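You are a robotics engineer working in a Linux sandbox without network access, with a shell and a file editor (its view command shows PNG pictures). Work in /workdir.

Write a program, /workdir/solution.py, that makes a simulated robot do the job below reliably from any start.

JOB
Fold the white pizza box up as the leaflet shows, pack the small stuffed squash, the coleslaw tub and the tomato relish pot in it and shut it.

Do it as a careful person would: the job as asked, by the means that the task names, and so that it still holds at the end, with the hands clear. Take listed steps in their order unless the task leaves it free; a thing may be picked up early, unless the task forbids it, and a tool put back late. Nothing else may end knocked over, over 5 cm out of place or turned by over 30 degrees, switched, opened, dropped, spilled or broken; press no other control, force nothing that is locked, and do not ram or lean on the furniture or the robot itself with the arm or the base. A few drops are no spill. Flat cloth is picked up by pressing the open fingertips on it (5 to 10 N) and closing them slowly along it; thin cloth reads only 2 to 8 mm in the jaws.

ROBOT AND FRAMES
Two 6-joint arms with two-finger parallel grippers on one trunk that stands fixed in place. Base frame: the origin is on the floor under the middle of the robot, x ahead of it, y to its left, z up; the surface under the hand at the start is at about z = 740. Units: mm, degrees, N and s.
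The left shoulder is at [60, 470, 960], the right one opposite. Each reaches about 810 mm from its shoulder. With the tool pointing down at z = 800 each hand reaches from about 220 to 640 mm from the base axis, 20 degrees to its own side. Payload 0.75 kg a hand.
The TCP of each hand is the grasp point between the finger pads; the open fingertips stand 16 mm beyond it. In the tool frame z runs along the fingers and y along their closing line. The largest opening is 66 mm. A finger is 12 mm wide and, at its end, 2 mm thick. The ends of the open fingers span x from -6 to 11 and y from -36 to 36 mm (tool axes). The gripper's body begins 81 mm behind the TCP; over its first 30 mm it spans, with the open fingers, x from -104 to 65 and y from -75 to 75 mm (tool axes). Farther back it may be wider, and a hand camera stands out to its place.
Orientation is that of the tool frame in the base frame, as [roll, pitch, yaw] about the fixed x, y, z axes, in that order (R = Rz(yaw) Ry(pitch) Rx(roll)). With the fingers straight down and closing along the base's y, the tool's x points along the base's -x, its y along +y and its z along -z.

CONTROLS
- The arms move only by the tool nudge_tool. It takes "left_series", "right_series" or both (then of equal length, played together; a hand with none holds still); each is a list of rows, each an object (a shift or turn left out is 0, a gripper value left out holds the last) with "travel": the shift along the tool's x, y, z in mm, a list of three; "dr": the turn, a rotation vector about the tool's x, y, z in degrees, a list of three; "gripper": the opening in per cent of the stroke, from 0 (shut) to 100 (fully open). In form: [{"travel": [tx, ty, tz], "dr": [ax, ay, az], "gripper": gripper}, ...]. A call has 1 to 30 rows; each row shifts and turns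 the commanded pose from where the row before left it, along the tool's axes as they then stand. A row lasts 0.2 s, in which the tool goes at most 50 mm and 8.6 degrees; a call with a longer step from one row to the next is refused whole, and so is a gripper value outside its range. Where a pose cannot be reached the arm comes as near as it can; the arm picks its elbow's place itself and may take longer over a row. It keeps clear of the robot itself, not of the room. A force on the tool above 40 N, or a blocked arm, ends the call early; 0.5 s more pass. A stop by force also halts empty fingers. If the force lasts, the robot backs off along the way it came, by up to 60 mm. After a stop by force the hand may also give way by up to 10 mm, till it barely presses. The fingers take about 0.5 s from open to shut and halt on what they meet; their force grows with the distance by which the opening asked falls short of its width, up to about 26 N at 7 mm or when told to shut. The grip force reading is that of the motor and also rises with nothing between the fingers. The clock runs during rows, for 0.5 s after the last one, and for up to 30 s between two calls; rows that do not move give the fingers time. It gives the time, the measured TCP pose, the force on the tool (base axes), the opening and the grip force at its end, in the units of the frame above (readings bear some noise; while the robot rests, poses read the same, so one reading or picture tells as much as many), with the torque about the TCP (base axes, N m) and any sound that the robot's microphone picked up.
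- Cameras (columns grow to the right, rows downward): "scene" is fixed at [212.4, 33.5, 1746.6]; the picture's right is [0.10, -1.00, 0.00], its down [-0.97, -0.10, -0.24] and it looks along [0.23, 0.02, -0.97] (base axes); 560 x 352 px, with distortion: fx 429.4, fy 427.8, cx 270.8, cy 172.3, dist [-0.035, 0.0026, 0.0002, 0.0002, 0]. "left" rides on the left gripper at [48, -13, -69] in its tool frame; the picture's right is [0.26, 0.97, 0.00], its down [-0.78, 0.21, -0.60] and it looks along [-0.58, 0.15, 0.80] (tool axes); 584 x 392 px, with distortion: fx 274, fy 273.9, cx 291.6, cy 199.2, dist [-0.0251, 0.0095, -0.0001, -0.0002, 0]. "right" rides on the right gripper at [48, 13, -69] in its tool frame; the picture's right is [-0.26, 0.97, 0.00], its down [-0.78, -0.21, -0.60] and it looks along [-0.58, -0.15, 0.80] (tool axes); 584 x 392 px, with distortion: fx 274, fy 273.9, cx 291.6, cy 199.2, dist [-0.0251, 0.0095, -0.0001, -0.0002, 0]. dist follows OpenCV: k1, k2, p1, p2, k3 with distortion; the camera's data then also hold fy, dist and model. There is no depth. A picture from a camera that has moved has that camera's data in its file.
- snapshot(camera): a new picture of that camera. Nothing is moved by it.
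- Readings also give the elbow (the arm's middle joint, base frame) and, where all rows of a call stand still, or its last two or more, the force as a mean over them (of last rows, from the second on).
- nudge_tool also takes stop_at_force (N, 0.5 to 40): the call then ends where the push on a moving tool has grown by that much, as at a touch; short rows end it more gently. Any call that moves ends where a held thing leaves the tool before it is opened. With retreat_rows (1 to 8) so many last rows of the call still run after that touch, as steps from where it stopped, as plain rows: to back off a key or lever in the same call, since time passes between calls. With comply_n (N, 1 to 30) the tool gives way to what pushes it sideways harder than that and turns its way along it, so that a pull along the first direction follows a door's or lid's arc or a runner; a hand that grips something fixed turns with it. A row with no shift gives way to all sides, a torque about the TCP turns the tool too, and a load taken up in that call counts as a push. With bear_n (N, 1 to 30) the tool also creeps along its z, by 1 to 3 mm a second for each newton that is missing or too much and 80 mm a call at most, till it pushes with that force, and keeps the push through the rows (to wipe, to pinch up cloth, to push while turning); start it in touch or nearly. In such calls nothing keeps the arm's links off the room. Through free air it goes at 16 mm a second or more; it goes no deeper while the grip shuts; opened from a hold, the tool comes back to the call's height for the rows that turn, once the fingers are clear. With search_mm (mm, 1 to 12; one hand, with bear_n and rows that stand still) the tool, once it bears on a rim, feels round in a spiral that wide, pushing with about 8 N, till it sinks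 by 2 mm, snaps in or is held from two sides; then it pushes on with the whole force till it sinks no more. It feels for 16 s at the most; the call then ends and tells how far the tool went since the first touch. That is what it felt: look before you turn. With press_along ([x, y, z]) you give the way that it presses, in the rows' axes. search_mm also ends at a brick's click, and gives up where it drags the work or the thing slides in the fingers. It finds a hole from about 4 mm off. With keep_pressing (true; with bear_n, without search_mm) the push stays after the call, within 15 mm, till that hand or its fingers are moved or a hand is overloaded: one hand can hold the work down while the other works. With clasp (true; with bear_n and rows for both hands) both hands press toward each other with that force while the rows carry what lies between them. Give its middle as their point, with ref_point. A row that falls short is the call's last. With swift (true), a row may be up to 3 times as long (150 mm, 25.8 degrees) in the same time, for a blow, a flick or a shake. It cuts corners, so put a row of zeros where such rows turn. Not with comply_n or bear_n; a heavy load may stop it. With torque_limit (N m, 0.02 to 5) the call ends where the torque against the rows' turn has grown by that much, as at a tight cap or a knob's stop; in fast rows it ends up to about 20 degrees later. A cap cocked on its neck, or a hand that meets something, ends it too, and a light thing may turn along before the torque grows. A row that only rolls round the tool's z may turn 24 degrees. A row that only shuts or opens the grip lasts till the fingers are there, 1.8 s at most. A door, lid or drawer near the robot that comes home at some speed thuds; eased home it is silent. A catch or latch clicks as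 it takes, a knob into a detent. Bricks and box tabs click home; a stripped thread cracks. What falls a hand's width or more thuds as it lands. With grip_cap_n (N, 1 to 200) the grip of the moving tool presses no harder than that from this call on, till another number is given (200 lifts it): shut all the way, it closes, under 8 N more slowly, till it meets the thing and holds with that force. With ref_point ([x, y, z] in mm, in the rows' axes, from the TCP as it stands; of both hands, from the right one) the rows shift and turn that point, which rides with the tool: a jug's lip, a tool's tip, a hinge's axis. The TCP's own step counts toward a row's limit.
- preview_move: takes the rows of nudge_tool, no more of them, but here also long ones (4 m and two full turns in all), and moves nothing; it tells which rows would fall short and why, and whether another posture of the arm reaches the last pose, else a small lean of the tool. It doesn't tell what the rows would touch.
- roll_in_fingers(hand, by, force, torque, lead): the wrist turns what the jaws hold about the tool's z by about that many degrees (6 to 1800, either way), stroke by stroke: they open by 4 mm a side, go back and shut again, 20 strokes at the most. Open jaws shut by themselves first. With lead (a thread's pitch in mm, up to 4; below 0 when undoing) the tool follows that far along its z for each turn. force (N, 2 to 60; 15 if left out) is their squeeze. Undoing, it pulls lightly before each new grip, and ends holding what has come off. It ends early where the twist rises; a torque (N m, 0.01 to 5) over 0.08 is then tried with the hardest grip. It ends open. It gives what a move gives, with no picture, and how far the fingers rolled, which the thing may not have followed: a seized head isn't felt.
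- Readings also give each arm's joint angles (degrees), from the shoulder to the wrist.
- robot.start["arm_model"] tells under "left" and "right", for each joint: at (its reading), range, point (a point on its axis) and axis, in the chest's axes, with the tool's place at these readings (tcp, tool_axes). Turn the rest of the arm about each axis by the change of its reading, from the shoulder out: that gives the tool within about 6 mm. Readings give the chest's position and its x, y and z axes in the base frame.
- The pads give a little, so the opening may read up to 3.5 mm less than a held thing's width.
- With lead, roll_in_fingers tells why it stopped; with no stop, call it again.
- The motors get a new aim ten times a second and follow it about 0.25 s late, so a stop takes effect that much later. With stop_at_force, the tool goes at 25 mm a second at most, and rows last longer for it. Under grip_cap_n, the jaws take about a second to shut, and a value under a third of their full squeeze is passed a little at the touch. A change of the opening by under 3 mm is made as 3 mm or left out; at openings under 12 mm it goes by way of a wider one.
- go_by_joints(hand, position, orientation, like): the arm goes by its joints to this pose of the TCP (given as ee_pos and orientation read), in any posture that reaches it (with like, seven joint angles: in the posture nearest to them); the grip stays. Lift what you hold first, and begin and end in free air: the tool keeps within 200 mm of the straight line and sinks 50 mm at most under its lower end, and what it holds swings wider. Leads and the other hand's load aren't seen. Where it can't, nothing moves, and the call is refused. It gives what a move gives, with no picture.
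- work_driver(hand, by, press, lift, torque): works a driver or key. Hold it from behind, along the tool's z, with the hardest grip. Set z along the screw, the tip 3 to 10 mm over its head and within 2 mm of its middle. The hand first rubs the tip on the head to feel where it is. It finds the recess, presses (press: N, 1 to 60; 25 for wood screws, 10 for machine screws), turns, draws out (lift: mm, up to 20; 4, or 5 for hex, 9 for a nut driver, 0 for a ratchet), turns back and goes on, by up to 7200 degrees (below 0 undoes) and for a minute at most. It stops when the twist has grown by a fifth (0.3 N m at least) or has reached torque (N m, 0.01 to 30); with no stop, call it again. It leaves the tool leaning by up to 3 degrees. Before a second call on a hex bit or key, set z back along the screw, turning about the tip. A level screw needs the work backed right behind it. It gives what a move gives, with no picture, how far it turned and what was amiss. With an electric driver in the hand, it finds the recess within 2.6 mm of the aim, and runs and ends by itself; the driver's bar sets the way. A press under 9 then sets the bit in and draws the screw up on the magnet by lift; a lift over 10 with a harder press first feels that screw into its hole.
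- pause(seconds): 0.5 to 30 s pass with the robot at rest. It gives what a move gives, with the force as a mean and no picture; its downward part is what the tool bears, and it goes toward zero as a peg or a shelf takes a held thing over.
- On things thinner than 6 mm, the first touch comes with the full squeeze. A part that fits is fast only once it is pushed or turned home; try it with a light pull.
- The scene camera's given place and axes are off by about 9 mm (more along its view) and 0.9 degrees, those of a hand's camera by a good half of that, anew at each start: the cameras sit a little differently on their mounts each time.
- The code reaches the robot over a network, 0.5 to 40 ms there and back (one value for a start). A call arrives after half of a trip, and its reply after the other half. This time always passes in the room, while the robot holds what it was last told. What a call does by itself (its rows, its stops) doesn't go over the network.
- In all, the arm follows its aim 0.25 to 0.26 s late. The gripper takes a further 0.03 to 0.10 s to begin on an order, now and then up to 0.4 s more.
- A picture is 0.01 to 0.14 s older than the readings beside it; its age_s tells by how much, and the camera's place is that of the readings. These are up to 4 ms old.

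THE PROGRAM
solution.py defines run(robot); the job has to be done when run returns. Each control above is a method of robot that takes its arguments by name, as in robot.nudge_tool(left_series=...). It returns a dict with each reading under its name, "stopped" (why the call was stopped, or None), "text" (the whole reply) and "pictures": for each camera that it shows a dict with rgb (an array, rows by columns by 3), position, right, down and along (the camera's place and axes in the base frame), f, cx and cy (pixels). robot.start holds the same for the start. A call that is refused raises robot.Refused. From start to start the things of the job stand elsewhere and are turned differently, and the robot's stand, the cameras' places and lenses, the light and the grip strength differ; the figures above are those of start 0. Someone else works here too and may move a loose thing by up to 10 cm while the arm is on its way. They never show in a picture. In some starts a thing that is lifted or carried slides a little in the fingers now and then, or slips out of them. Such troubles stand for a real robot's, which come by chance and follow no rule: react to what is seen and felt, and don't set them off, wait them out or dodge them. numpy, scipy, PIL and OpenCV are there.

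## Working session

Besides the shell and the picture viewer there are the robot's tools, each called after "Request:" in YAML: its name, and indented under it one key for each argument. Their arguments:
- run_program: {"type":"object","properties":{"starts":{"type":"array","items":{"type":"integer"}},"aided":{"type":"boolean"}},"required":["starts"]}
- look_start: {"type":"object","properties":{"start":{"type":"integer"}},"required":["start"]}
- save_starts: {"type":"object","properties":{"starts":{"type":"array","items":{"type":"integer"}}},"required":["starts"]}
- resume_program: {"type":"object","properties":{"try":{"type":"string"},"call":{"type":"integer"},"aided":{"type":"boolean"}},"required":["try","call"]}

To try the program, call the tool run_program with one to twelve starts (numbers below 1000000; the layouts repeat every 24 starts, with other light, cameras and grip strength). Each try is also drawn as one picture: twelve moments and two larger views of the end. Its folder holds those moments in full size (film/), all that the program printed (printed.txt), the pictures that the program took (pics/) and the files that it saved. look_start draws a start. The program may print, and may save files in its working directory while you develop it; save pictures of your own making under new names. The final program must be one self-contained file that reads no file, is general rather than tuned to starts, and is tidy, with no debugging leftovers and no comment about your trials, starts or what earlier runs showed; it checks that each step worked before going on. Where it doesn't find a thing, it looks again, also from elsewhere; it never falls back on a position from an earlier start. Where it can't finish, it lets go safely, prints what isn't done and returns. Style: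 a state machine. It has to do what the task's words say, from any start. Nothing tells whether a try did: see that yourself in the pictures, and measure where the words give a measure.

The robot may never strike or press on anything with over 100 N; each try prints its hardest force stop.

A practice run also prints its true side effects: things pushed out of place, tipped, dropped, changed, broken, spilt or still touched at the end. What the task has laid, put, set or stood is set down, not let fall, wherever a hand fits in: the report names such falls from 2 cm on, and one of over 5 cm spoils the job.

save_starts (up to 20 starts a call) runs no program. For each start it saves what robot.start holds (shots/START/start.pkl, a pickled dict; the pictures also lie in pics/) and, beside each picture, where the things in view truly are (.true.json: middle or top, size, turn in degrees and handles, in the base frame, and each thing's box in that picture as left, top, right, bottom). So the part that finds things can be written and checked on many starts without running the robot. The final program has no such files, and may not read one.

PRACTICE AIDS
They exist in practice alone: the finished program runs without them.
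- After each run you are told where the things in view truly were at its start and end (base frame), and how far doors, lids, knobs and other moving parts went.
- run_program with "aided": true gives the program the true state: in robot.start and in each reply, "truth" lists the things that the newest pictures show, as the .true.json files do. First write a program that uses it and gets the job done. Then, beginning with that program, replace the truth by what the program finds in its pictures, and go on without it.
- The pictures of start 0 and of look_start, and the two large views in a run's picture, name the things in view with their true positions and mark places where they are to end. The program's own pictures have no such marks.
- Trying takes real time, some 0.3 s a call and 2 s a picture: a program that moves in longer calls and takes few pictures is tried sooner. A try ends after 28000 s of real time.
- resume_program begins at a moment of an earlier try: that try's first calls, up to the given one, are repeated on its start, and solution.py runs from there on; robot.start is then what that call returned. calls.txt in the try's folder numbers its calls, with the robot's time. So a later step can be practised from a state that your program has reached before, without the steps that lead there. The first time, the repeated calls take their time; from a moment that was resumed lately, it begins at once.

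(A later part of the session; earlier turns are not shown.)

Request:
run_program:
  starts: [0,6,7,9,12,14,18,22]
  aided: true

```text
start 0: the program ran to its end; ended at 246 s after 170 calls; force stops 1, the hardest at 40 N; side effects: none; picture: runs/086_start0/film.png
truly, at the start (base frame, mm): white pizza box middle [437.0, -16.0, 741.0], turned 175.0 degrees; small stuffed squash middle [590.0, 323.0, 768.0], turned -76.0 degrees; white pizza box inside top [437.0, -17.0, 743.0], turned 175.0 degrees; coleslaw tub middle [473.0, 294.0, 769.0], turned -76.0 degrees; tomato relish pot middle [399.0, 275.0, 765.0], turned -76.0 degrees; white pizza box right side middle [311.0, -5.0, 741.0], turned to 0.0 degrees (shut 90.0, open 0.0); white pizza box right back ear middle [302.0, -116.0, 741.0], turned to 0.0 degrees (shut 90.0, open 0.0); white pizza box back wall middle [428.0, -127.0, 741.0], turned to -0.0 degrees (shut 90.0, open 0.0); white pizza box right front ear middle [321.0, 107.0, 741.0], turned to -0.0 degrees (shut 90.0, open 0.0); white pizza box front wall middle [446.0, 95.0, 741.0], turned to -0.0 degrees (shut 90.0, open 0.0); white pizza box wall top middle [449.0, 123.0, 741.0], turned to -0.0 degrees (shut 90.0, open 0.0); white pizza box right lid wing middle [303.0, -226.0, 741.0], turned to 0.0 degrees (shut 90.0, open 0.0); white pizza box lid middle [419.0, -232.0, 741.0], turned to 0.0 degrees (shut 90.0, open 0.0); white pizza box left side middle [563.0, -26.0, 741.0], turned to 0.0 degrees (shut 90.0, open 0.0); white pizza box inner wall middle [451.0, 150.0, 741.0], turned to -0.0 degrees (shut 90.0, open 0.0); white pizza box left back ear middle [553.0, -137.0, 741.0], turned to 0.0 degrees (shut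 90.0, open 0.0)
truly, at the end (base frame, mm): white pizza box middle [423.0, -176.0, 741.0], turned 161.0 degrees; small stuffed squash middle [590.0, 323.0, 768.0], turned -76.0 degrees; white pizza box inside top [423.0, -178.0, 743.0], turned 161.0 degrees; coleslaw tub middle [473.0, 294.0, 769.0], turned -76.0 degrees; tomato relish pot middle [399.0, 275.0, 765.0], turned -76.0 degrees; white pizza box right side middle [326.0, -142.0, 766.0], turned to 85.4 degrees (shut 90.0, open 0.0); white pizza box right front ear middle [361.0, -35.0, 766.0], turned to -3.6 degrees (shut 90.0, open 0.0); white pizza box front wall middle [460.0, -71.0, 742.0], turned to 0.2 degrees (shut 90.0, open 0.0); white pizza box wall top middle [469.0, -45.0, 742.0], turned to -0.0 degrees (shut 90.0, open 0.0); white pizza box inner wall middle [478.0, -19.0, 742.0], turned to -0.0 degrees (shut 90.0, open 0.0); white pizza box right back ear middle [287.0, -246.0, 766.0], turned to -3.9 degrees (shut 90.0, open 0.0); white pizza box back wall middle [387.0, -281.0, 742.0], turned to 0.0 degrees (shut 90.0, open 0.0); white pizza box left side middle [520.0, -210.0, 766.0], turned to 87.4 degrees (shut 90.0, open 0.0); white pizza box left front ear middle [562.0, -106.0, 766.0], turned to -11.1 degrees (shut 90.0, open 0.0); white pizza box left back ear middle [489.0, -316.0, 766.0], turned to -11.4 degrees (shut 90.0, open 0.0); white pizza box right lid wing middle [241.0, -346.0, 742.0], turned to 0.2 degrees (shut 90.0, open 0.0)
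truly, parts that move: white pizza box right side turns from 90 (shut) to 0 (open) degrees: 0 at the start, 0 to 144 on the way, 85.4 at the end; white pizza box right back ear turns from 90 (shut) to 0 (open) degrees: 0 at the start, -18 to 0.5 on the way, -3.9 at the end; white pizza box back wall turns from 90 (shut) to 0 (open) degrees: -0 at the start, -0.1 to 0.1 on the way, 0 at the end; white pizza box right front ear turns from 90 (shut) to 0 (open) degrees: -0 at the start, -17.7 to 0.2 on the way, -3.6 at the end; white pizza box front wall turns from 90 (shut) to 0 (open) degrees: -0 at the start, -0 to 0.7 on the way, 0.2 at the end; white pizza box wall top turns from 90 (shut) to 0 (open) degrees: -0 at the start, -0 to -0 on the way, -0 at the end; white pizza box right lid wing turns from 90 (shut) to 0 (open) degrees: 0 at the start, 0 to 0.2 on the way, 0.2 at the end; white pizza box lid turns from 90 (shut) to 0 (open) degrees: 0 at the start, -0.2 to 0 on the way, -0 at the end

start 6: the program ran to its end; ended at 213 s after 145 calls; force stops 1, the hardest at 40 N; side effects: none; picture: runs/086_start6/film.png
truly, at the start (base frame, mm): white pizza box middle [410.0, -210.0, 741.0], turned -177.0 degrees; small stuffed squash middle [480.0, 126.0, 768.0], turned -86.0 degrees; white pizza box inside top [410.0, -212.0, 743.0], turned -177.0 degrees; coleslaw tub middle [361.0, 117.0, 769.0], turned -86.0 degrees; tomato relish pot middle [284.0, 111.0, 765.0], turned -86.0 degrees; white pizza box right front ear middle [278.0, -105.0, 741.0], turned to -0.0 degrees (shut 90.0, open 0.0); white pizza box front wall middle [404.0, -99.0, 741.0], turned to -0.0 degrees (shut 90.0, open 0.0); white pizza box right side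 middle [284.0, -217.0, 741.0], turned to 0.0 degrees (shut 90.0, open 0.0); white pizza box wall top middle [402.0, -71.0, 741.0], turned to -0.0 degrees (shut 90.0, open 0.0); white pizza box inner wall middle [400.0, -44.0, 741.0], turned to -0.0 degrees (shut 90.0, open 0.0); cherry cheese board middle [406.0, 120.0, 745.0], turned -86.0 degrees; white pizza box right back ear middle [290.0, -327.0, 741.0], turned to 0.0 degrees (shut 90.0, open 0.0); white pizza box back wall middle [416.0, -321.0, 741.0], turned to -0.0 degrees (shut 90.0, open 0.0); white pizza box left front ear middle [529.0, -91.0, 741.0], turned to -0.0 degrees (shut 90.0, open 0.0); white pizza box left side middle [536.0, -203.0, 741.0], turned to 0.0 degrees (shut 90.0, open 0.0); white pizza box left back ear middle [542.0, -313.0, 741.0], turned to 0.0 degrees (shut 90.0, open 0.0)
truly, at the end (base frame, mm): white pizza box middle [423.0, -218.0, 741.0], turned 160.0 degrees; small stuffed squash middle [480.0, 126.0, 768.0], turned -86.0 degrees; white pizza box inside top [423.0, -219.0, 743.0], turned 160.0 degrees; coleslaw tub middle [361.0, 117.0, 769.0], turned -86.0 degrees; tomato relish pot middle [284.0, 111.0, 765.0], turned -86.0 degrees; white pizza box right side middle [326.0, -183.0, 766.0], turned to 86.6 degrees (shut 90.0, open 0.0); white pizza box right front ear middle [361.0, -76.0, 766.0], turned to -7.8 degrees (shut 90.0, open 0.0); white pizza box right back ear middle [285.0, -285.0, 766.0], turned to -8.0 degrees (shut 90.0, open 0.0); white pizza box front wall middle [461.0, -113.0, 742.0], turned to 0.1 degrees (shut 90.0, open 0.0); white pizza box back wall middle [385.0, -322.0, 742.0], turned to 0.0 degrees (shut 90.0, open 0.0); white pizza box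 wall top middle [470.0, -87.0, 742.0], turned to -0.1 degrees (shut 90.0, open 0.0); white pizza box left side middle [520.0, -253.0, 766.0], turned to 86.0 degrees (shut 90.0, open 0.0); white pizza box inner wall middle [480.0, -61.0, 742.0], turned to -0.0 degrees (shut 90.0, open 0.0); white pizza box left front ear middle [562.0, -149.0, 766.0], turned to -8.5 degrees (shut 90.0, open 0.0); white pizza box left back ear middle [487.0, -358.0, 766.0], turned to -8.7 degrees (shut 90.0, open 0.0); white pizza box right lid wing middle [239.0, -386.0, 742.0], turned to 0.0 degrees (shut 90.0, open 0.0)
truly, parts that move: white pizza box right front ear turns from 90 (shut) to 0 (open) degrees: -0 at the start, -24.2 to 0.3 on the way, -7.8 at the end; white pizza box front wall turns from 90 (shut) to 0 (open) degrees: -0 at the start, -0 to 0.5 on the way, 0.1 at the end; white pizza box right side turns from 90 (shut) to 0 (open) degrees: 0 at the start, 0 to 146.6 on the way, 86.6 at the end; white pizza box wall top turns from 90 (shut) to 0 (open) degrees: -0 at the start, -0.1 to -0 on the way, -0.1 at the end; white pizza box inner wall turns from 90 (shut) to 0 (open) degrees: -0 at the start, -0 to -0 on the way, -0 at the end; white pizza box right back ear turns from 90 (shut) to 0 (open) degrees: 0 at the start, -24.6 to 0.4 on the way, -8 at the end; white pizza box back wall turns from 90 (shut) to 0 (open) degrees: -0 at the start, -0.2 to 0.2 on the way, 0 at the end; white pizza box left front ear turns from 90 (shut) to 0 (open) degrees: -0 at the start, -23 to 0.3 on the way, -8.5 at the end

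start 7: the program ran to its end; ended at 221 s after 147 calls; force stops 0; side effects: none; picture: runs/086_start7/film.png
truly, at the start (base frame, mm): white pizza box middle [320.0, -24.0, 741.0], turned 179.0 degrees; small stuffed squash middle [415.0, 276.0, 768.0], turned 88.0 degrees; white pizza box inside top [320.0, -25.0, 743.0], turned 179.0 degrees; coleslaw tub middle [535.0, 273.0, 769.0], turned 88.0 degrees; tomato relish pot middle [612.0, 271.0, 765.0], turned 88.0 degrees; cherry cheese board middle [490.0, 274.0, 745.0], turned 88.0 degrees; white pizza box right side middle [193.0, -21.0, 741.0], turned to -0.0 degrees (shut 90.0, open 0.0); white pizza box back wall middle [318.0, -135.0, 741.0], turned to -0.0 degrees (shut 90.0, open 0.0); white pizza box front wall middle [322.0, 88.0, 741.0], turned to -0.0 degrees (shut 90.0, open 0.0); white pizza box right back ear middle [192.0, -132.0, 741.0], turned to 0.0 degrees (shut 90.0, open 0.0); white pizza box right front ear middle [196.0, 91.0, 741.0], turned to -0.0 degrees (shut 90.0, open 0.0); white pizza box wall top middle [322.0, 115.0, 741.0], turned to -0.0 degrees (shut 90.0, open 0.0); white pizza box left side middle [446.0, -26.0, 741.0], turned to 0.0 degrees (shut 90.0, open 0.0); white pizza box inner wall middle [323.0, 143.0, 741.0], turned to -0.0 degrees (shut 90.0, open 0.0); white pizza box left back ear middle [443.0, -137.0, 741.0], turned to 0.0 degrees (shut 90.0, open 0.0); white pizza box left front ear middle [448.0, 86.0, 741.0], turned to -0.0 degrees (shut 90.0, open 0.0)
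truly, at the end (base frame, mm): white pizza box middle [404.0, -109.0, 741.0], turned 160.0 degrees; small stuffed squash middle [415.0, 276.0, 768.0], turned 88.0 degrees; white pizza box inside top [404.0, -110.0, 743.0], turned 160.0 degrees; coleslaw tub middle [535.0, 273.0, 769.0], turned 88.0 degrees; tomato relish pot middle [612.0, 271.0, 765.0], turned 88.0 degrees; white pizza box right side middle [307.0, -73.0, 766.0], turned to 85.7 degrees (shut 90.0, open 0.0); white pizza box right front ear middle [343.0, 33.0, 766.0], turned to -6.3 degrees (shut 90.0, open 0.0); white pizza box right back ear middle [266.0, -176.0, 766.0], turned to -6.2 degrees (shut 90.0, open 0.0); white pizza box front wall middle [443.0, -4.0, 742.0], turned to 0.1 degrees (shut 90.0, open 0.0); white pizza box back wall middle [366.0, -213.0, 742.0], turned to 0.0 degrees (shut 90.0, open 0.0); white pizza box wall top middle [453.0, 22.0, 742.0], turned to -0.1 degrees (shut 90.0, open 0.0); white pizza box left side middle [501.0, -145.0, 766.0], turned to 85.5 degrees (shut 90.0, open 0.0); white pizza box inner wall middle [462.0, 47.0, 742.0], turned to -0.0 degrees (shut 90.0, open 0.0); white pizza box left front ear middle [543.0, -40.0, 766.0], turned to -5.6 degrees (shut 90.0, open 0.0); white pizza box left back ear middle [466.0, -249.0, 766.0], turned to -5.9 degrees (shut 90.0, open 0.0); white pizza box right lid wing middle [219.0, -275.0, 742.0], turned to 0.1 degrees (shut 90.0, open 0.0)
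truly, parts that move: white pizza box right side turns from 90 (shut) to 0 (open) degrees: -0 at the start, -0 to 144.7 on the way, 85.7 at the end; white pizza box back wall turns from 90 (shut) to 0 (open) degrees: -0 at the start, -0 to 0.2 on the way, 0 at the end; white pizza box front wall turns from 90 (shut) to 0 (open) degrees: -0 at the start, -0 to 0.5 on the way, 0.1 at the end; white pizza box right back ear turns from 90 (shut) to 0 (open) degrees: 0 at the start, -19.6 to 0.2 on the way, -6.2 at the end; white pizza box right front ear turns from 90 (shut) to 0 (open) degrees: -0 at the start, -19.3 to 0.4 on the way, -6.3 at the end; white pizza box wall top turns from 90 (shut) to 0 (open) degrees: -0 at the start, -0.1 to -0 on the way, -0.1 at the end; white pizza box left side turns from 90 (shut) to 0 (open) degrees: 0 at the start, 0 to 144.7 on the way, 85.5 at the end; white pizza box inner wall turns from 90 (shut) to 0 (open) degrees: -0 at the start, -0 to -0 on the way, -0 at the end

start 9: the program ran to its end; ended at 226 s after 149 calls; force stops 0; side effects: none; picture: runs/086_start9/film.png
truly, at the start (base frame, mm): white pizza box middle [440.0, -197.0, 741.0], turned 166.0 degrees; small stuffed squash middle [475.0, 66.0, 768.0], turned -94.0 degrees; white pizza box inside top [439.0, -198.0, 743.0], turned 166.0 degrees; coleslaw tub middle [355.0, 74.0, 769.0], turned -94.0 degrees; tomato relish pot middle [279.0, 79.0, 765.0], turned -94.0 degrees; white pizza box right back ear middle [291.0, -273.0, 741.0], turned to 0.0 degrees (shut 90.0, open 0.0); white pizza box right side middle [317.0, -166.0, 741.0], turned to 0.0 degrees (shut 90.0, open 0.0); white pizza box back wall middle [413.0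, -305.0, 741.0], turned to -0.0 degrees (shut 90.0, open 0.0); cherry cheese board middle [400.0, 71.0, 745.0], turned -94.0 degrees; white pizza box right lid wing middle [273.0, -382.0, 741.0], turned to 0.0 degrees (shut 90.0, open 0.0); white pizza box lid middle [387.0, -407.0, 741.0], turned to 0.0 degrees (shut 90.0, open 0.0); white pizza box right front ear middle [345.0, -57.0, 741.0], turned to -0.0 degrees (shut 90.0, open 0.0); white pizza box front wall middle [467.0, -89.0, 741.0], turned to -0.0 degrees (shut 90.0, open 0.0); white pizza box left back ear middle [535.0, -335.0, 741.0], turned to 0.0 degrees (shut 90.0, open 0.0); white pizza box left side middle [562.0, -227.0, 741.0], turned to 0.0 degrees (shut 90.0, open 0.0); white pizza box wall top middle [474.0, -62.0, 741.0], turned to -0.0 degrees (shut 90.0, open 0.0)
truly, at the end (base frame, mm): white pizza box middle [357.0, -202.0, 742.0], turned 169.0 degrees; small stuffed squash middle [475.0, 66.0, 768.0], turned -94.0 degrees; white pizza box inside top [356.0, -203.0, 743.0], turned 169.0 degrees; coleslaw tub middle [355.0, 74.0, 769.0], turned -94.0 degrees; tomato relish pot middle [279.0, 79.0, 765.0], turned -94.0 degrees; white pizza box left side middle [457.0, -221.0, 766.0], turned to 88.2 degrees (shut 90.0, open 0.0); white pizza box left front ear middle [484.0, -112.0, 766.0], turned to -12.6 degrees (shut 90.0, open 0.0); white pizza box front wall middle [377.0, -92.0, 742.0], turned to 0.1 degrees (shut 90.0, open 0.0); white pizza box wall top middle [382.0, -65.0, 742.0], turned to -0.0 degrees (shut 90.0, open 0.0); white pizza box inner wall middle [387.0, -38.0, 742.0], turned to -0.0 degrees (shut 90.0, open 0.0); white pizza box right side middle [255.0, -183.0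, 766.0], turned to 86.9 degrees (shut 90.0, open 0.0); white pizza box back wall middle [336.0, -311.0, 742.0], turned to -0.0 degrees (shut 90.0, open 0.0); white pizza box right front ear middle [271.0, -72.0, 766.0], turned to -10.7 degrees (shut 90.0, open 0.0); white pizza box right back ear middle [230.0, -290.0, 766.0], turned to -10.9 degrees (shut 90.0, open 0.0); cherry cheese board middle [400.0, 71.0, 745.0], turned -94.0 degrees; white pizza box lid middle [316.0, -415.0, 741.0], turned to 0.0 degrees (shut 90.0, open 0.0)
truly, parts that move: white pizza box right back ear turns from 90 (shut) to 0 (open) degrees: 0 at the start, -27.9 to 0.1 on the way, -10.9 at the end; white pizza box right side turns from 90 (shut) to 0 (open) degrees: 0 at the start, 0 to 148.1 on the way, 86.9 at the end; white pizza box back wall turns from 90 (shut) to 0 (open) degrees: -0 at the start, -0.4 to 0.1 on the way, -0 at the end; white pizza box right lid wing turns from 90 (shut) to 0 (open) degrees: 0 at the start, 0 to 0.2 on the way, 0.2 at the end; white pizza box lid turns from 90 (shut) to 0 (open) degrees: 0 at the start, -0.1 to 0.2 on the way, 0 at the end; white pizza box right front ear turns from 90 (shut) to 0 (open) degrees: -0 at the start, -27.8 to -0 on the way, -10.7 at the end; white pizza box front wall turns from 90 (shut) to 0 (open) degrees: -0 at the start, -0 to 0.4 on the way, 0.1 at the end; white pizza box left back ear turns from 90 (shut) to 0 (open) degrees: 0 at the start, -32.9 to 0.4 on the way, -12.9 at the end

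start 12: the program ran to its end; ended at 220 s after 140 calls; force stops 0; side effects: none; picture: runs/086_start12/film.png
truly, at the start (base frame, mm): white pizza box middle [422.0, -164.0, 741.0], turned -180.0 degrees; small stuffed squash middle [593.0, 152.0, 768.0], turned -86.0 degrees; white pizza box inside top [422.0, -165.0, 743.0], turned -180.0 degrees; coleslaw tub middle [473.0, 145.0, 769.0], turned -86.0 degrees; tomato relish pot middle [396.0, 140.0, 765.0], turned -86.0 degrees; cherry cheese board middle [518.0, 147.0, 745.0], turned -86.0 degrees; white pizza box right side middle [296.0, -164.0, 741.0], turned to -0.0 degrees (shut 90.0, open 0.0); white pizza box back wall middle [422.0, -275.0, 741.0], turned to -0.0 degrees (shut 90.0, open 0.0); white pizza box front wall middle [422.0, -53.0, 741.0], turned to -0.0 degrees (shut 90.0, open 0.0); white pizza box right back ear middle [296.0, -275.0, 741.0], turned to 0.0 degrees (shut 90.0, open 0.0); white pizza box right front ear middle [296.0, -52.0, 741.0], turned to -0.0 degrees (shut 90.0, open 0.0); white pizza box wall top middle [421.0, -25.0, 741.0], turned to -0.0 degrees (shut 90.0, open 0.0); white pizza box left side middle [548.0, -163.0, 741.0], turned to 0.0 degrees (shut 90.0, open 0.0); white pizza box inner wall middle [421.0, 3.0, 741.0], turned to -0.0 degrees (shut 90.0, open 0.0); white pizza box left back ear middle [548.0, -274.0, 741.0], turned to 0.0 degrees (shut 90.0, open 0.0); white pizza box left front ear middle [548.0, -51.0, 741.0], turned to -0.0 degrees (shut 90.0, open 0.0)
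truly, at the end (base frame, mm): white pizza box middle [458.0, -261.0, 741.0], turned 148.0 degrees; small stuffed squash middle [593.0, 152.0, 768.0], turned -86.0 degrees; white pizza box inside top [457.0, -262.0, 743.0], turned 148.0 degrees; coleslaw tub middle [473.0, 145.0, 769.0], turned -86.0 degrees; tomato relish pot middle [396.0, 140.0, 765.0], turned -86.0 degrees; white pizza box right side middle [371.0, -207.0, 766.0], turned to 86.4 degrees (shut 90.0, open 0.0); white pizza box right front ear middle [426.0, -110.0, 766.0], turned to -6.9 degrees (shut 90.0, open 0.0); white pizza box front wall middle [517.0, -166.0, 742.0], turned to 0.2 degrees (shut 90.0, open 0.0); white pizza box wall top middle [531.0, -142.0, 742.0], turned to -0.1 degrees (shut 90.0, open 0.0); white pizza box right back ear middle [310.0, -300.0, 766.0], turned to -7.1 degrees (shut 90.0, open 0.0); white pizza box inner wall middle [545.0, -119.0, 742.0], turned to -0.1 degrees (shut 90.0, open 0.0); white pizza box back wall middle [400.0, -356.0, 742.0], turned to 0.0 degrees (shut 90.0, open 0.0); white pizza box left side middle [546.0, -315.0, 766.0], turned to 87.3 degrees (shut 90.0, open 0.0); white pizza box left front ear middle [609.0, -222.0, 766.0], turned to -11.4 degrees (shut 90.0, open 0.0); white pizza box left back ear middle [493.0, -412.0, 766.0], turned to -11.5 degrees (shut 90.0, open 0.0); white pizza box right lid wing middle [244.0, -388.0, 742.0], turned to -0.0 degrees (shut 90.0, open 0.0)
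truly, parts that move: white pizza box right side turns from 90 (shut) to 0 (open) degrees: -0 at the start, -0 to 146 on the way, 86.4 at the end; white pizza box back wall turns from 90 (shut) to 0 (open) degrees: -0 at the start, -0 to 0.2 on the way, 0 at the end; white pizza box front wall turns from 90 (shut) to 0 (open) degrees: -0 at the start, -0 to 0.9 on the way, 0.2 at the end; white pizza box right back ear turns from 90 (shut) to 0 (open) degrees: 0 at the start, -23 to 0.3 on the way, -7.1 at the end; white pizza box right front ear turns from 90 (shut) to 0 (open) degrees: -0 at the start, -22.7 to 0.4 on the way, -6.9 at the end; white pizza box wall top turns from 90 (shut) to 0 (open) degrees: -0 at the start, -0.1 to -0 on the way, -0.1 at the end; white pizza box left side turns from 90 (shut) to 0 (open) degrees: 0 at the start, 0 to 148.7 on the way, 87.3 at the end; white pizza box inner wall turns from 90 (shut) to 0 (open) degrees: -0 at the start, -0.1 to -0 on the way, -0.1 at the end

start 14: the program ran to its end; ended at 221 s after 147 calls; force stops 0; side effects: none; picture: runs/086_start14/film.png
truly, at the start (base frame, mm): white pizza box middle [392.0, -203.0, 741.0], turned 169.0 degrees; small stuffed squash middle [360.0, 106.0, 768.0], turned 83.0 degrees; white pizza box inside top [391.0, -204.0, 743.0], turned 169.0 degrees; coleslaw tub middle [479.0, 91.0, 769.0], turned 83.0 degrees; tomato relish pot middle [555.0, 81.0, 765.0], turned 83.0 degrees; cherry cheese board middle [434.0, 96.0, 745.0], turned 83.0 degrees; white pizza box right side middle [268.0, -179.0, 741.0], turned to 0.0 degrees (shut 90.0, open 0.0); white pizza box back wall middle [371.0, -312.0, 741.0], turned to -0.0 degrees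 (shut 90.0, open 0.0); white pizza box inner wall middle [423.0, -39.0, 741.0], turned to -0.0 degrees (shut 90.0, open 0.0); white pizza box right front ear middle [289.0, -69.0, 741.0], turned to -0.0 degrees (shut 90.0, open 0.0); white pizza box front wall middle [413.0, -93.0, 741.0], turned to -0.0 degrees (shut 90.0, open 0.0); white pizza box right back ear middle [247.0, -288.0, 741.0], turned to 0.0 degrees (shut 90.0, open 0.0); white pizza box wall top middle [418.0, -66.0, 741.0], turned to -0.0 degrees (shut 90.0, open 0.0); white pizza box left side middle [516.0, -226.0, 741.0], turned to 0.0 degrees (shut 90.0, open 0.0); white pizza box left back ear middle [494.0, -335.0, 741.0], turned to 0.0 degrees (shut 90.0, open 0.0); white pizza box left front ear middle [537.0, -116.0, 741.0], turned to -0.0 degrees (shut 90.0, open 0.0)
truly, at the end (base frame, mm): white pizza box middle [405.0, -194.0, 741.0], turned 160.0 degrees; small stuffed squash middle [360.0, 106.0, 768.0], turned 83.0 degrees; white pizza box inside top [404.0, -195.0, 743.0], turned 160.0 degrees; coleslaw tub middle [479.0, 91.0, 769.0], turned 83.0 degrees; tomato relish pot middle [555.0, 81.0, 765.0], turned 83.0 degrees; white pizza box right side middle [308.0, -159.0, 766.0], turned to 85.8 degrees (shut 90.0, open 0.0); white pizza box right front ear middle [342.0, -52.0, 766.0], turned to -6.5 degrees (shut 90.0, open 0.0); white pizza box front wall middle [442.0, -89.0, 742.0], turned to 0.0 degrees (shut 90.0, open 0.0); white pizza box wall top middle [452.0, -63.0, 742.0], turned to -0.0 degrees (shut 90.0, open 0.0); white pizza box inner wall middle [461.0, -37.0, 742.0], turned to -0.0 degrees (shut 90.0, open 0.0); white pizza box back wall middle [368.0,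 -299.0, 742.0], turned to 0.0 degrees (shut 90.0, open 0.0); white pizza box left side middle [502.0, -228.0, 766.0], turned to 87.4 degrees (shut 90.0, open 0.0); white pizza box left front ear middle [544.0, -125.0, 766.0], turned to -11.0 degrees (shut 90.0, open 0.0); cherry cheese board middle [434.0, 96.0, 745.0], turned 83.0 degrees; white pizza box left back ear middle [470.0, -334.0, 766.0], turned to -11.2 degrees (shut 90.0, open 0.0); white pizza box right lid wing middle [222.0, -362.0, 742.0], turned to 0.1 degrees (shut 90.0, open 0.0)
truly, parts that move: white pizza box right side turns from 90 (shut) to 0 (open) degrees: 0 at the start, 0 to 145.2 on the way, 85.8 at the end; white pizza box back wall turns from 90 (shut) to 0 (open) degrees: -0 at the start, -0 to 0.1 on the way, 0 at the end; white pizza box inner wall turns from 90 (shut) to 0 (open) degrees: -0 at the start, -0 to -0 on the way, -0 at the end; white pizza box right front ear turns from 90 (shut) to 0 (open) degrees: -0 at the start, -20.3 to 0.2 on the way, -6.5 at the end; white pizza box front wall turns from 90 (shut) to 0 (open) degrees: -0 at the start, -0 to 0.3 on the way, 0 at the end; white pizza box right back ear turns from 90 (shut) to 0 (open) degrees: 0 at the start, -20.6 to 0.2 on the way, -6.7 at the end; white pizza box wall top turns from 90 (shut) to 0 (open) degrees: -0 at the start, -0 to -0 on the way, -0 at the end; white pizza box left side turns from 90 (shut) to 0 (open) degrees: 0 at the start, 0 to 148.4 on the way, 87.4 at the end

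start 18: the program ran to its end; ended at 245 s after 162 calls; force stops 0; side effects: none; picture: runs/086_start18/film.png
truly, at the start (base frame, mm): white pizza box middle [511.0, -321.0, 741.0], turned -171.0 degrees; small stuffed squash middle [597.0, 101.0, 768.0], turned -54.0 degrees; white pizza box inside top [511.0, -322.0, 743.0], turned -171.0 degrees; coleslaw tub middle [501.0, 30.0, 769.0], turned -54.0 degrees; tomato relish pot middle [439.0, -15.0, 765.0], turned -54.0 degrees; white pizza box right side middle [386.0, -340.0, 741.0], turned to 0.0 degrees (shut 90.0, open 0.0); white pizza box right front ear middle [370.0, -228.0, 741.0], turned to -0.0 degrees (shut 90.0, open 0.0); white pizza box right back ear middle [403.0, -449.0, 741.0], turned to 0.0 degrees (shut 90.0, open 0.0); white pizza box front wall middle [494.0, -211.0, 741.0], turned to -0.0 degrees (shut 90.0, open 0.0); white pizza box wall top middle [490.0, -183.0, 741.0], turned to -0.0 degrees (shut 90.0, open 0.0); white pizza box back wall middle [528.0, -431.0, 741.0], turned to -0.0 degrees (shut 90.0, open 0.0); white pizza box inner wall middle [486.0, -156.0, 741.0], turned to -0.0 degrees (shut 90.0, open 0.0); white pizza box right lid wing middle [429.0, -556.0, 741.0], turned to 0.0 degrees (shut 90.0, open 0.0); white pizza box left side middle [636.0, -302.0, 741.0], turned to 0.0 degrees (shut 90.0, open 0.0); white pizza box left front ear middle [619.0, -191.0, 741.0], turned to -0.0 degrees (shut 90.0, open 0.0); white pizza box lid middle [544.0, -535.0, 741.0], turned to 0.0 degrees (shut 90.0, open 0.0)
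truly, at the end (base frame, mm): white pizza box middle [451.0, -290.0, 741.0], turned 141.0 degrees; small stuffed squash middle [597.0, 101.0, 768.0], turned -54.0 degrees; white pizza box inside top [450.0, -291.0, 743.0], turned 141.0 degrees; coleslaw tub middle [501.0, 30.0, 769.0], turned -54.0 degrees; tomato relish pot middle [439.0, -15.0, 765.0], turned -54.0 degrees; white pizza box left side middle [530.0, -355.0, 766.0], turned to 87.9 degrees (shut 90.0, open 0.0); white pizza box left front ear middle [606.0, -272.0, 766.0], turned to -12.0 degrees (shut 90.0, open 0.0); white pizza box left back ear middle [465.0, -444.0, 766.0], turned to -12.2 degrees (shut 90.0, open 0.0); white pizza box front wall middle [521.0, -204.0, 742.0], turned to 0.1 degrees (shut 90.0, open 0.0); white pizza box back wall middle [380.0, -376.0, 742.0], turned to 0.0 degrees (shut 90.0, open 0.0); white pizza box wall top middle [539.0, -182.0, 742.0], turned to -0.1 degrees (shut 90.0, open 0.0); white pizza box right side middle [371.0, -225.0, 766.0], turned to 85.9 degrees (shut 90.0, open 0.0); white pizza box inner wall middle [556.0, -161.0, 742.0], turned to -0.0 degrees (shut 90.0, open 0.0); white pizza box right front ear middle [439.0, -135.0, 766.0], turned to -8.6 degrees (shut 90.0, open 0.0); white pizza box right back ear middle [298.0, -307.0, 766.0], turned to -8.8 degrees (shut 90.0, open 0.0); white pizza box left lid wing middle [401.0, -534.0, 742.0], turned to 0.1 degrees (shut 90.0, open 0.0)
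truly, parts that move: white pizza box right side turns from 90 (shut) to 0 (open) degrees: 0 at the start, 0 to 147.1 on the way, 85.9 at the end; white pizza box right front ear turns from 90 (shut) to 0 (open) degrees: -0 at the start, -25.7 to -0 on the way, -8.6 at the end; white pizza box right back ear turns from 90 (shut) to 0 (open) degrees: 0 at the start, -26 to 0 on the way, -8.8 at the end; white pizza box front wall turns from 90 (shut) to 0 (open) degrees: -0 at the start, -0 to 0.5 on the way, 0.1 at the end; white pizza box wall top turns from 90 (shut) to 0 (open) degrees: -0 at the start, -0.1 to -0 on the way, -0.1 at the end; white pizza box back wall turns from 90 (shut) to 0 (open) degrees: -0 at the start, -0.2 to 0.2 on the way, 0 at the end; white pizza box inner wall turns from 90 (shut) to 0 (open) degrees: -0 at the start, -0 to -0 on the way, -0 at the end; white pizza box right lid wing turns from 90 (shut) to 0 (open) degrees: 0 at the start, 0 to 0.1 on the way, 0.1 at the end

start 22: the program ran to its end; ended at 195 s after 127 calls; force stops 2, the hardest at 41 N; side effects: none; picture: runs/086_start22/film.png
truly, at the start (base frame, mm): white pizza box middle [311.0, -292.0, 741.0], turned 178.0 degrees; small stuffed squash middle [462.0, 81.0, 768.0], turned -65.0 degrees; white pizza box inside top [311.0, -293.0, 743.0], turned 178.0 degrees; coleslaw tub middle [353.0, 31.0, 769.0], turned -65.0 degrees; tomato relish pot middle [283.0, -1.0, 765.0], turned -65.0 degrees; white pizza box inner wall middle [318.0, -125.0, 741.0], turned to -0.0 degrees (shut 90.0, open 0.0); cherry cheese board middle [394.0, 50.0, 745.0], turned -65.0 degrees; white pizza box wall top middle [317.0, -152.0, 741.0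], turned to -0.0 degrees (shut 90.0, open 0.0); white pizza box left back ear middle [433.0, -407.0, 741.0], turned to 0.0 degrees (shut 90.0, open 0.0); white pizza box front wall middle [316.0, -180.0, 741.0], turned to -0.0 degrees (shut 90.0, open 0.0); pizza box leaflet middle [615.0, -341.0, 873.0], turned -87.0 degrees; white pizza box left lid wing middle [419.0, -516.0, 741.0], turned to 0.0 degrees (shut 90.0, open 0.0); white pizza box right front ear middle [190.0, -175.0, 741.0], turned to -0.0 degrees (shut 90.0, open 0.0); white pizza box back wall middle [307.0, -403.0, 741.0], turned to -0.0 degrees (shut 90.0, open 0.0); white pizza box left side middle [438.0, -296.0, 741.0], turned to 0.0 degrees (shut 90.0, open 0.0); white pizza box lid middle [304.0, -509.0, 741.0], turned to 0.0 degrees (shut 90.0, open 0.0)
truly, at the end (base frame, mm): white pizza box middle [383.0, -354.0, 742.0], turned 171.0 degrees; small stuffed squash middle [462.0, 81.0, 768.0], turned -65.0 degrees; white pizza box inside top [383.0, -356.0, 743.0], turned 171.0 degrees; coleslaw tub middle [353.0, 31.0, 769.0], turned -65.0 degrees; tomato relish pot middle [283.0, -1.0, 765.0], turned -65.0 degrees; white pizza box right side middle [259.0, -334.0, 742.0], turned to 0.1 degrees (shut 90.0, open 0.0); white pizza box right front ear middle [277.0, -223.0, 742.0], turned to 0.2 degrees (shut 90.0, open 0.0); white pizza box front wall middle [401.0, -245.0, 742.0], turned to 0.0 degrees (shut 90.0, open 0.0); white pizza box right back ear middle [241.0, -443.0, 742.0], turned to 0.3 degrees (shut 90.0, open 0.0); white pizza box wall top middle [406.0, -217.0, 742.0], turned to -0.0 degrees (shut 90.0, open 0.0); white pizza box inner wall middle [410.0, -190.0,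 742.0], turned to -0.0 degrees (shut 90.0, open 0.0); white pizza box back wall middle [365.0, -464.0, 742.0], turned to -0.0 degrees (shut 90.0, open 0.0); white pizza box left side middle [484.0, -371.0, 766.0], turned to 88.3 degrees (shut 90.0, open 0.0); white pizza box left front ear middle [504.0, -261.0, 766.0], turned to -3.7 degrees (shut 90.0, open 0.0); white pizza box right lid wing middle [232.0, -553.0, 741.0], turned to -0.0 degrees (shut 90.0, open 0.0); white pizza box left back ear middle [471.0, -481.0, 766.0], turned to -11.8 degrees (shut 90.0, open 0.0)
truly, parts that move: white pizza box inner wall turns from 90 (shut) to 0 (open) degrees: -0 at the start, -0 to -0 on the way, -0 at the end; white pizza box wall top turns from 90 (shut) to 0 (open) degrees: -0 at the start, -0 to -0 on the way, -0 at the end; white pizza box left back ear turns from 90 (shut) to 0 (open) degrees: 0 at the start, -27.9 to 0.1 on the way, -11.8 at the end; white pizza box front wall turns from 90 (shut) to 0 (open) degrees: -0 at the start, -0 to 0.6 on the way, 0 at the end; white pizza box left lid wing turns from 90 (shut) to 0 (open) degrees: 0 at the start, 0 to 0.3 on the way, 0.3 at the end; white pizza box right front ear turns from 90 (shut) to 0 (open) degrees: -0 at the start, -0 to 0.2 on the way, 0.2 at the end; white pizza box back wall turns from 90 (shut) to 0 (open) degrees: -0 at the start, -0 to 0.1 on the way, -0 at the end; white pizza box left side turns from 90 (shut) to 0 (open) degrees: 0 at the start, 0 to 148.1 on the way, 88.3 at the end
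```

```bash
cd /workdir; for s in 0 6 7 9 12 14 18; do echo "-- $s"; grep -E "PRINT|STOP|CARRY|END|FAILED|Trace|offsets" runs/086_start$s/out.txt | cut -c1-220; done; echo; grep -vE "^   [0-9]+ " runs/086_start22/out.txt | cut -c1-200
```

```text
-- 0
  offsets [0.2 0.5 -0.7 -2.0 1.8 2.9] [-0.6 4.9 -2.9] res [[-0.3, -0.4, -0.3], [0.4, 0.1, 0.4], [-0.5, 0.1, -0.6], [1.6, -0.1, -0.3], [0.3, 0.7, 0.3], [-0.3, -0.2, 0.3]] err [-1.1 2.2 0.0] -0.22390769659131315
 CARRY Drag [0.0 -72.0 2.8] [436.0 -13.7] -5 -> [396.0 -210.0] -5
  STOP stopped in row 3 (right hand): the force on the tool passed its limit at 40 N (the readings are from after the
 CARRY Slide [103.1 0.0 28.0] [372.7 -174.7] -6 -> [420.0 -170.0] -20
END call 170 t 246 cpu 16 ns=85 fs=87
-- 6
  offsets [-0.2 -0.2 -0.1 2.3 1.0 0.4] [4.3 -2.6 -3.2] res [[-0.0, -0.3, -0.4], [0.3, 0.3, -0.1], [-1.3, -0.5, -0.8], [0.8, 0.4, 1.1], [0.2, -0.0, 0.3], [-0.1, 0.1, -0.1]] err [-1.3 2.4 0.0] 0.4036125450559065
  STOP stopped in row 1 (right hand): the force on the tool passed its limit at 40 N (the readings are from after the
 CARRY Slide [103.5 0.0 28.0] [380.7 -213.4] 3 -> [420.0 -210.0] -20
END call 145 t 213 cpu 11 ns=87 fs=86
-- 7
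  offsets [-0.1 -0.0 -0.2 1.2 -2.0 5.8] [-2.0 -7.0 -3.4] res [[0.0, 0.1, -0.4], [-1.4, -0.3, -0.1], [1.3, -0.1, 0.4], [-0.1, 0.1, 0.5], [0.1, 0.1, -0.4], [0.5, 0.2, 0.2]] err [3.7 -2.9 0.0] -0.0023476107630684417
  STOP stopped in row 3 (right hand): the held thing left the tool; the commanded pose is now the measured one
 CARRY Slide [103.5 -40.0 28.0] [309.3 -21.8] -2 -> [408.0 -110.0] -20
END call 147 t 221 cpu 14 ns=86 fs=86
-- 9
  offsets [0.1 -0.5 0.5 -1.8 1.2 2.8] [2.7 6.1 -5.1] res [[-0.4, 0.1, 0.4], [0.1, -0.1, 0.3], [0.1, 0.2, -0.1], [2.5, -0.3, -1.0], [-0.1, 0.3, 0.7], [-0.9, -0.2, -0.6]] err [-1.7 1.1 0.0] -0.5467821843529759
 CARRY Slide [-102.4 0.0 28.0] [434.0 -199.9] -14 -> [372.0 -210.0] -10
END call 149 t 226 cpu 13 ns=87 fs=88
-- 12
  offsets [-0.2 -0.4 0.2 1.9 0.1 1.5] [3.2 -2.2 -3.5] res [[-0.2, -0.2, 0.0], [0.9, -0.1, -0.0], [-1.2, 0.4, -0.5], [1.6, 0.5, 0.4], [0.1, -0.4, 0.8], [-0.5, -0.0, -0.5]] err [-0.6 1.6 0.0] 0.20837980565893027
 CARRY Slide [102.5 0.0 28.0] [399.8 -165.3] -1 -> [456.0 -250.0] -30
END call 140 t 220 cpu 13 ns=86 fs=87
-- 14
  offsets [-0.1 -0.5 0.6 1.3 -0.1 -0.4] [3.6 -0.6 -2.4] res [[-0.1, -0.5, -0.1], [0.1, -0.1, 0.0], [-0.9, -0.0, -0.4], [1.3, 1.1, 0.2], [-0.1, -0.2, 0.3], [0.1, 0.1, 0.0]] err [-1.1 1.9 0.0] 0.09960732528783112
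 CARRY Slide [103.1 0.0 28.0] [370.9 -196.7] -11 -> [408.0 -190.0] -20
END call 147 t 221 cpu 13 ns=86 fs=87
-- 18
  offsets [0.1 -0.4 0.6 -1.1 0.3 -0.5] [3.3 3.2 -2.6] res [[0.0, 0.1, -0.3], [0.1, -0.2, -0.4], [-0.3, 0.2, -0.2], [0.2, -0.2, 0.6], [0.4, -0.0, 1.0], [-0.5, 0.1, -0.6]] err [-0.6 1.0 0.0] -0.5109042874792635
 CARRY Slide [-102.6 0.0 28.0] [512.1 -320.1] 9 -> [480.0 -310.0] -40
END call 162 t 245 cpu 14 ns=86 fs=88

== survey call 0 t 0 cpu 1 angles 
  LOOK 1 scene 84 0.80 blur 1.7 moved [-92.9 -135.4] -3.4 err [15.9 7.2] -1.4 rise -17.5 [-0.4 -0.2] 1.0s
  CAL right ['120 0.93 0.9', '146 0.80 0.7', '104 0.97 0.8', '79 0.96 1.4', '66 0.95 2.0', '75 0.88 1.4'] [49.7 9.6 -66.7]
  offsets [-0.1 -0.6 0.9 2.9 1.2 -0.6] [9.3 -1.3 -2.0] res [[0.5, -0.6, 0.0], [0.1, 0.7, -0.1], [-0.5, 0.1, -0.3], [0.8, -0.3, 0.7], [-0.1, -0.1, 0.2], [-0.8, 0.2, -0.5]] err [-0.9 4.4 0.0] 0.50589829
  LOOK 8 scene 86 0.81 blur 1.6 moved [0.0 0.2] 0.0 err [16.0 7.3] -1.4 rise -16.5 [-0.4 -0.2] 0.1s
== raise_sides call 16 t 35 cpu 6 angles 
 STEP Stroke {'crease': 'fs', 'finger': -1, 'middle': array([101.5, 45.0, 2.8])} margin 21 at [310.3 -287.6] -1 cpu 0.0
  LOOK 9 right 80 0.93 blur 1.1 moved [1.2 0.6] 0.0 err [0.3 4.9] 0.5 rise -0.4 [-0.1 0.1] 0.1s
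  LOOK 10 right 45 0.83 blur 1.2 moved [-0.5 0.7] -0.1 err [-0.2 5.6] 0.4 rise -0.1 [0.1 0.2] 0.1s
  LOOK 11 right 83 0.98 blur 1.0 moved [-6.1 -1.9] 0.4 err [-0.3 4.0] 0.8 rise 0.9 [-0.3 -0.0] fs 18(17)~1.5 0.3s
== raise_sides call 32 t 56 cpu 7 angles fs=18
 STEP Stroke {'crease': 'fs', 'finger': -1, 'middle': array([101.5, 45.0, 2.8])} margin 24 at [304.9 -288.0] -1 cpu 0.0
  LOOK 12 right 80 0.97 blur 1.0 moved [0.2 0.1] 0.1 err [-0.1 4.0] 0.9 rise 0.5 [-0.2 -0.0] 0.1s
  LOOK 13 right 45 0.85 blur 1.1 moved [-0.1 0.8] -0.2 err [-0.3 4.9] 0.7 rise 0.2 [0.3 -0.0] 0.0s
  STOP stopped in row 3 (right hand): the force on the tool passed its limit at 40 N (the readings are from after the
  LOOK 14 right 72 0.97 blur 1.1 moved [-14.7 -3.9] 0.8 err [0.1 3.3] 0.5 rise -0.6 [-0.1 -0.1] fs 28(27)~1.1 0.2s
== raise_sides call 45 t 75 cpu 7 angles fs=28
 STEP Stroke {'crease': 'fs', 'finger': -1, 'middle': array([101.5, 45.0, 2.8])} margin 23 at [290.2 -290.7] -0 cpu 0.0
  LOOK 15 right 78 0.93 blur 1.0 moved [-0.4 0.2] -0.0 err [-0.3 3.5] 0.5 rise 0.2 [-0.1 0.0] 0.1s
  LOOK 16 right 52 0.86 blur 0.7 moved [-0.4 0.7] 0.2 err [0.4 4.2] 0.7 rise 0.4 [0.2 -0.0] 0.0s
  STOP stopped in row 2 (right hand): the force on the tool passed its limit at 41 N (the readings are from after the
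  LOOK 17 right 49 0.78 blur 1.1 moved [-18.1 -8.0] 2.0 err [0.4 3.2] 0.7 rise -1.1 [0.0 -0.0] fs 40(39)~0.9 0.4s
== raise_sides call 59 t 97 cpu 8 angles fs=40
 STEP Stroke {'crease': 'fs', 'finger': -1, 'middle': array([101.5, 45.0, 2.8])} margin 21 at [271.3 -297.8] 2 cpu 0.0
  LOOK 18 right 58 0.80 blur 0.9 moved [-0.2 -0.0] 0.0 err [0.1 3.2] 0.7 rise 0.3 [-0.0 0.2] 0.1s
  LOOK 19 right 51 0.84 blur 0.7 moved [0.2 1.0] 0.2 err [0.4 4.2] 0.9 rise 0.4 [0.1 -0.1] 0.0s
  LOOK 20 right 61 0.93 blur 1.0 moved [-3.8 -2.1] -0.5 err [-1.4 4.0] 0.4 rise -0.8 [-0.0 0.3] fs 73(74)~0.6 0.4s
== raise_sides call 75 t 115 cpu 8 angles fs=73
 STEP Stroke {'crease': 'fs', 'finger': -1, 'middle': array([101.5, 45.0, 2.8])} margin 17 at [267.6 -299.0] 1 cpu 0.1
  LOOK 21 right 62 0.92 blur 0.9 moved [0.0 -0.2] -0.1 err [-1.3 3.9] 0.4 rise -0.1 [0.0 0.0] 0.1s
  LOOK 22 right 39 0.83 blur 0.6 moved [0.5 0.8] -0.0 err [-0.9 4.7] 0.4 rise 0.0 [0.3 -0.2] 0.0s
  LOOK 23 right 44 0.73 blur 1.0 moved [-4.7 -0.8] 0.1 err [-1.6 3.7] 0.4 rise 0.1 [-0.1 0.2] fs 87(88)~0.5 ffe 0(-12)~0.7 fbe 0(-12)~0.7 1.0s
== raise_sides call 89 t 140 cpu 10 angles fs=87
 CARRY Slide [103.0 -40.0 28.0] [263.3 -299.3] 1 -> [384.0 -350.0] -10
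  LOOK 24 right 51 0.82 blur 1.6 moved [1.6 0.4] 0.3 err [-0.1 4.2] 0.7 rise -0.8 [0.0 -0.4] ffe 0(-12)~0.7 fbe 0(-12)~0.7 0.1s
  LOOK 25 right 57 0.86 blur 1.6 moved [-0.3 1.2] 1.1 err [0.0 5.3] 0.1 rise -0.0 [0.0 0.0] fbe 0(-12)~0.7 0.1s
 STEP Stroke {'crease': 'ns', 'finger': 1, 'middle': array([-101.5, 45.0, 2.8])} margin 22 at [383.9 -348.8] -9 cpu 0.4
  LOOK 26 right 97 0.91 blur 0.8 moved [-1.7 -1.3] -0.1 err [-1.7 4.0] 0.0 rise 0.1 [0.0 0.3] fbe 0(-12)~0.7 0.1s
   right hand out of reach, approached as far as the arm can: row 2 (row 2: the arm would meet the robot's body; short by 4.0 mm and 0.0 degrees)
PRINT raise sides: a move fell short
== raise_sides call 103 t 166 cpu 10 angles fs=88
 STEP Stroke {'crease': 'ns', 'finger': 1, 'middle': array([-101.5, 45.0, 2.8])} margin 21 at [382.0 -349.8] -9 cpu 0.1
  LOOK 27 right 92 0.92 blur 0.8 moved [0.1 -0.2] 0.0 err [-1.6 3.8] 0.1 rise 0.1 [-0.0 0.0] fbe 0(-12)~0.7 0.1s
   right hand out of reach, approached as far as the arm can: row 2 (row 2: the arm would meet the robot's body; short by 4.0 mm and 0.0 degrees)
PRINT raise sides: a move fell short
== raise_sides call 107 t 171 cpu 11 angles fs=88
 STEP Stroke {'crease': 'ns', 'finger': 1, 'middle': array([-101.5, 45.0, 2.8])} margin 21 at [382.0 -349.9] -9 cpu 0.1
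  LOOK 28 right 93 0.92 blur 0.8 moved [0.0 -0.1] 0.0 err [-1.6 3.8] 0.1 rise -0.0 [-0.0 0.0] fbe 0(-12)~0.7 0.1s
   right hand out of reach, approached as far as the arm can: row 2 (row 2: the arm would meet the robot's body; short by 8.0 mm and 1.0 degrees)
PRINT raise sides: a move fell short
== raise_sides call 111 t 176 cpu 11 angles fs=88
 STEP Stroke {'crease': 'ns', 'finger': 1, 'middle': array([-101.5, 45.0, 2.8])} margin 21 at [382.0 -350.0] -9 cpu 0.1
  LOOK 29 right 94 0.92 blur 0.8 moved [0.0 0.1] 0.0 err [-1.5 3.9] 0.1 rise 0.3 [0.0 -0.1] fbe 0(-12)~0.7 0.1s
   right hand out of reach, approached as far as the arm can: row 2 (row 2: the arm would meet the robot's body; short by 6.0 mm and 1.0 degrees)
PRINT raise sides: a move fell short
== raise_sides call 115 t 180 cpu 11 angles fs=88
 STEP Stroke {'crease': 'ns', 'finger': 1, 'middle': array([-101.5, 45.0, 2.8])} margin 21 at [382.1 -349.9] -9 cpu 0.1
  LOOK 30 right 92 0.91 blur 0.8 moved [-0.1 0.1] -0.0 err [-1.7 4.0] 0.1 rise -0.2 [0.0 0.1] fbe 0(-12)~0.7 0.1s
   right hand out of reach, approached as far as the arm can: row 2 (row 2: the arm would meet the robot's body; short by 4.0 mm and 0.0 degrees)
PRINT raise sides: a move fell short
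== raise_sides call 119 t 185 cpu 11 angles fs=88
 STEP Stroke {'crease': 'ns', 'finger': 1, 'middle': array([-101.5, 45.0, 2.8])} margin 21 at [382.0 -349.8] -9 cpu 0.2
  LOOK 31 right 94 0.92 blur 0.8 moved [0.0 0.0] -0.0 err [-1.6 4.0] 0.0 rise 0.0 [-0.0 -0.1] fbe 0(-12)~0.7 0.1s
   right hand out of reach, approached as far as the arm can: row 2 (row 2: the arm would meet the robot's body; short by 6.0 mm and 1.0 degrees)
PRINT raise sides: a move fell short
== raise_sides call 123 t 190 cpu 12 angles fs=88
 STEP Stroke {'crease': 'ns', 'finger': 1, 'middle': array([-101.5, 45.0, 2.8])} margin 21 at [382.0 -349.8] -9 cpu 0.1
  LOOK 32 right 95 0.93 blur 0.8 moved [0.0 -0.2] -0.0 err [-1.6 3.9] 0.0 rise 0.2 [0.0 0.1] fbe 0(-12)~0.7 0.1s
   right hand out of reach, approached as far as the arm can: row 2 (row 2: the arm would meet the robot's body; short by 4.0 mm and 0.0 degrees)
PRINT raise sides: a move fell short
PRINT Not done: the job got no further than 'raise sides'.
END call 127 t 195 cpu 12 fs=88
```

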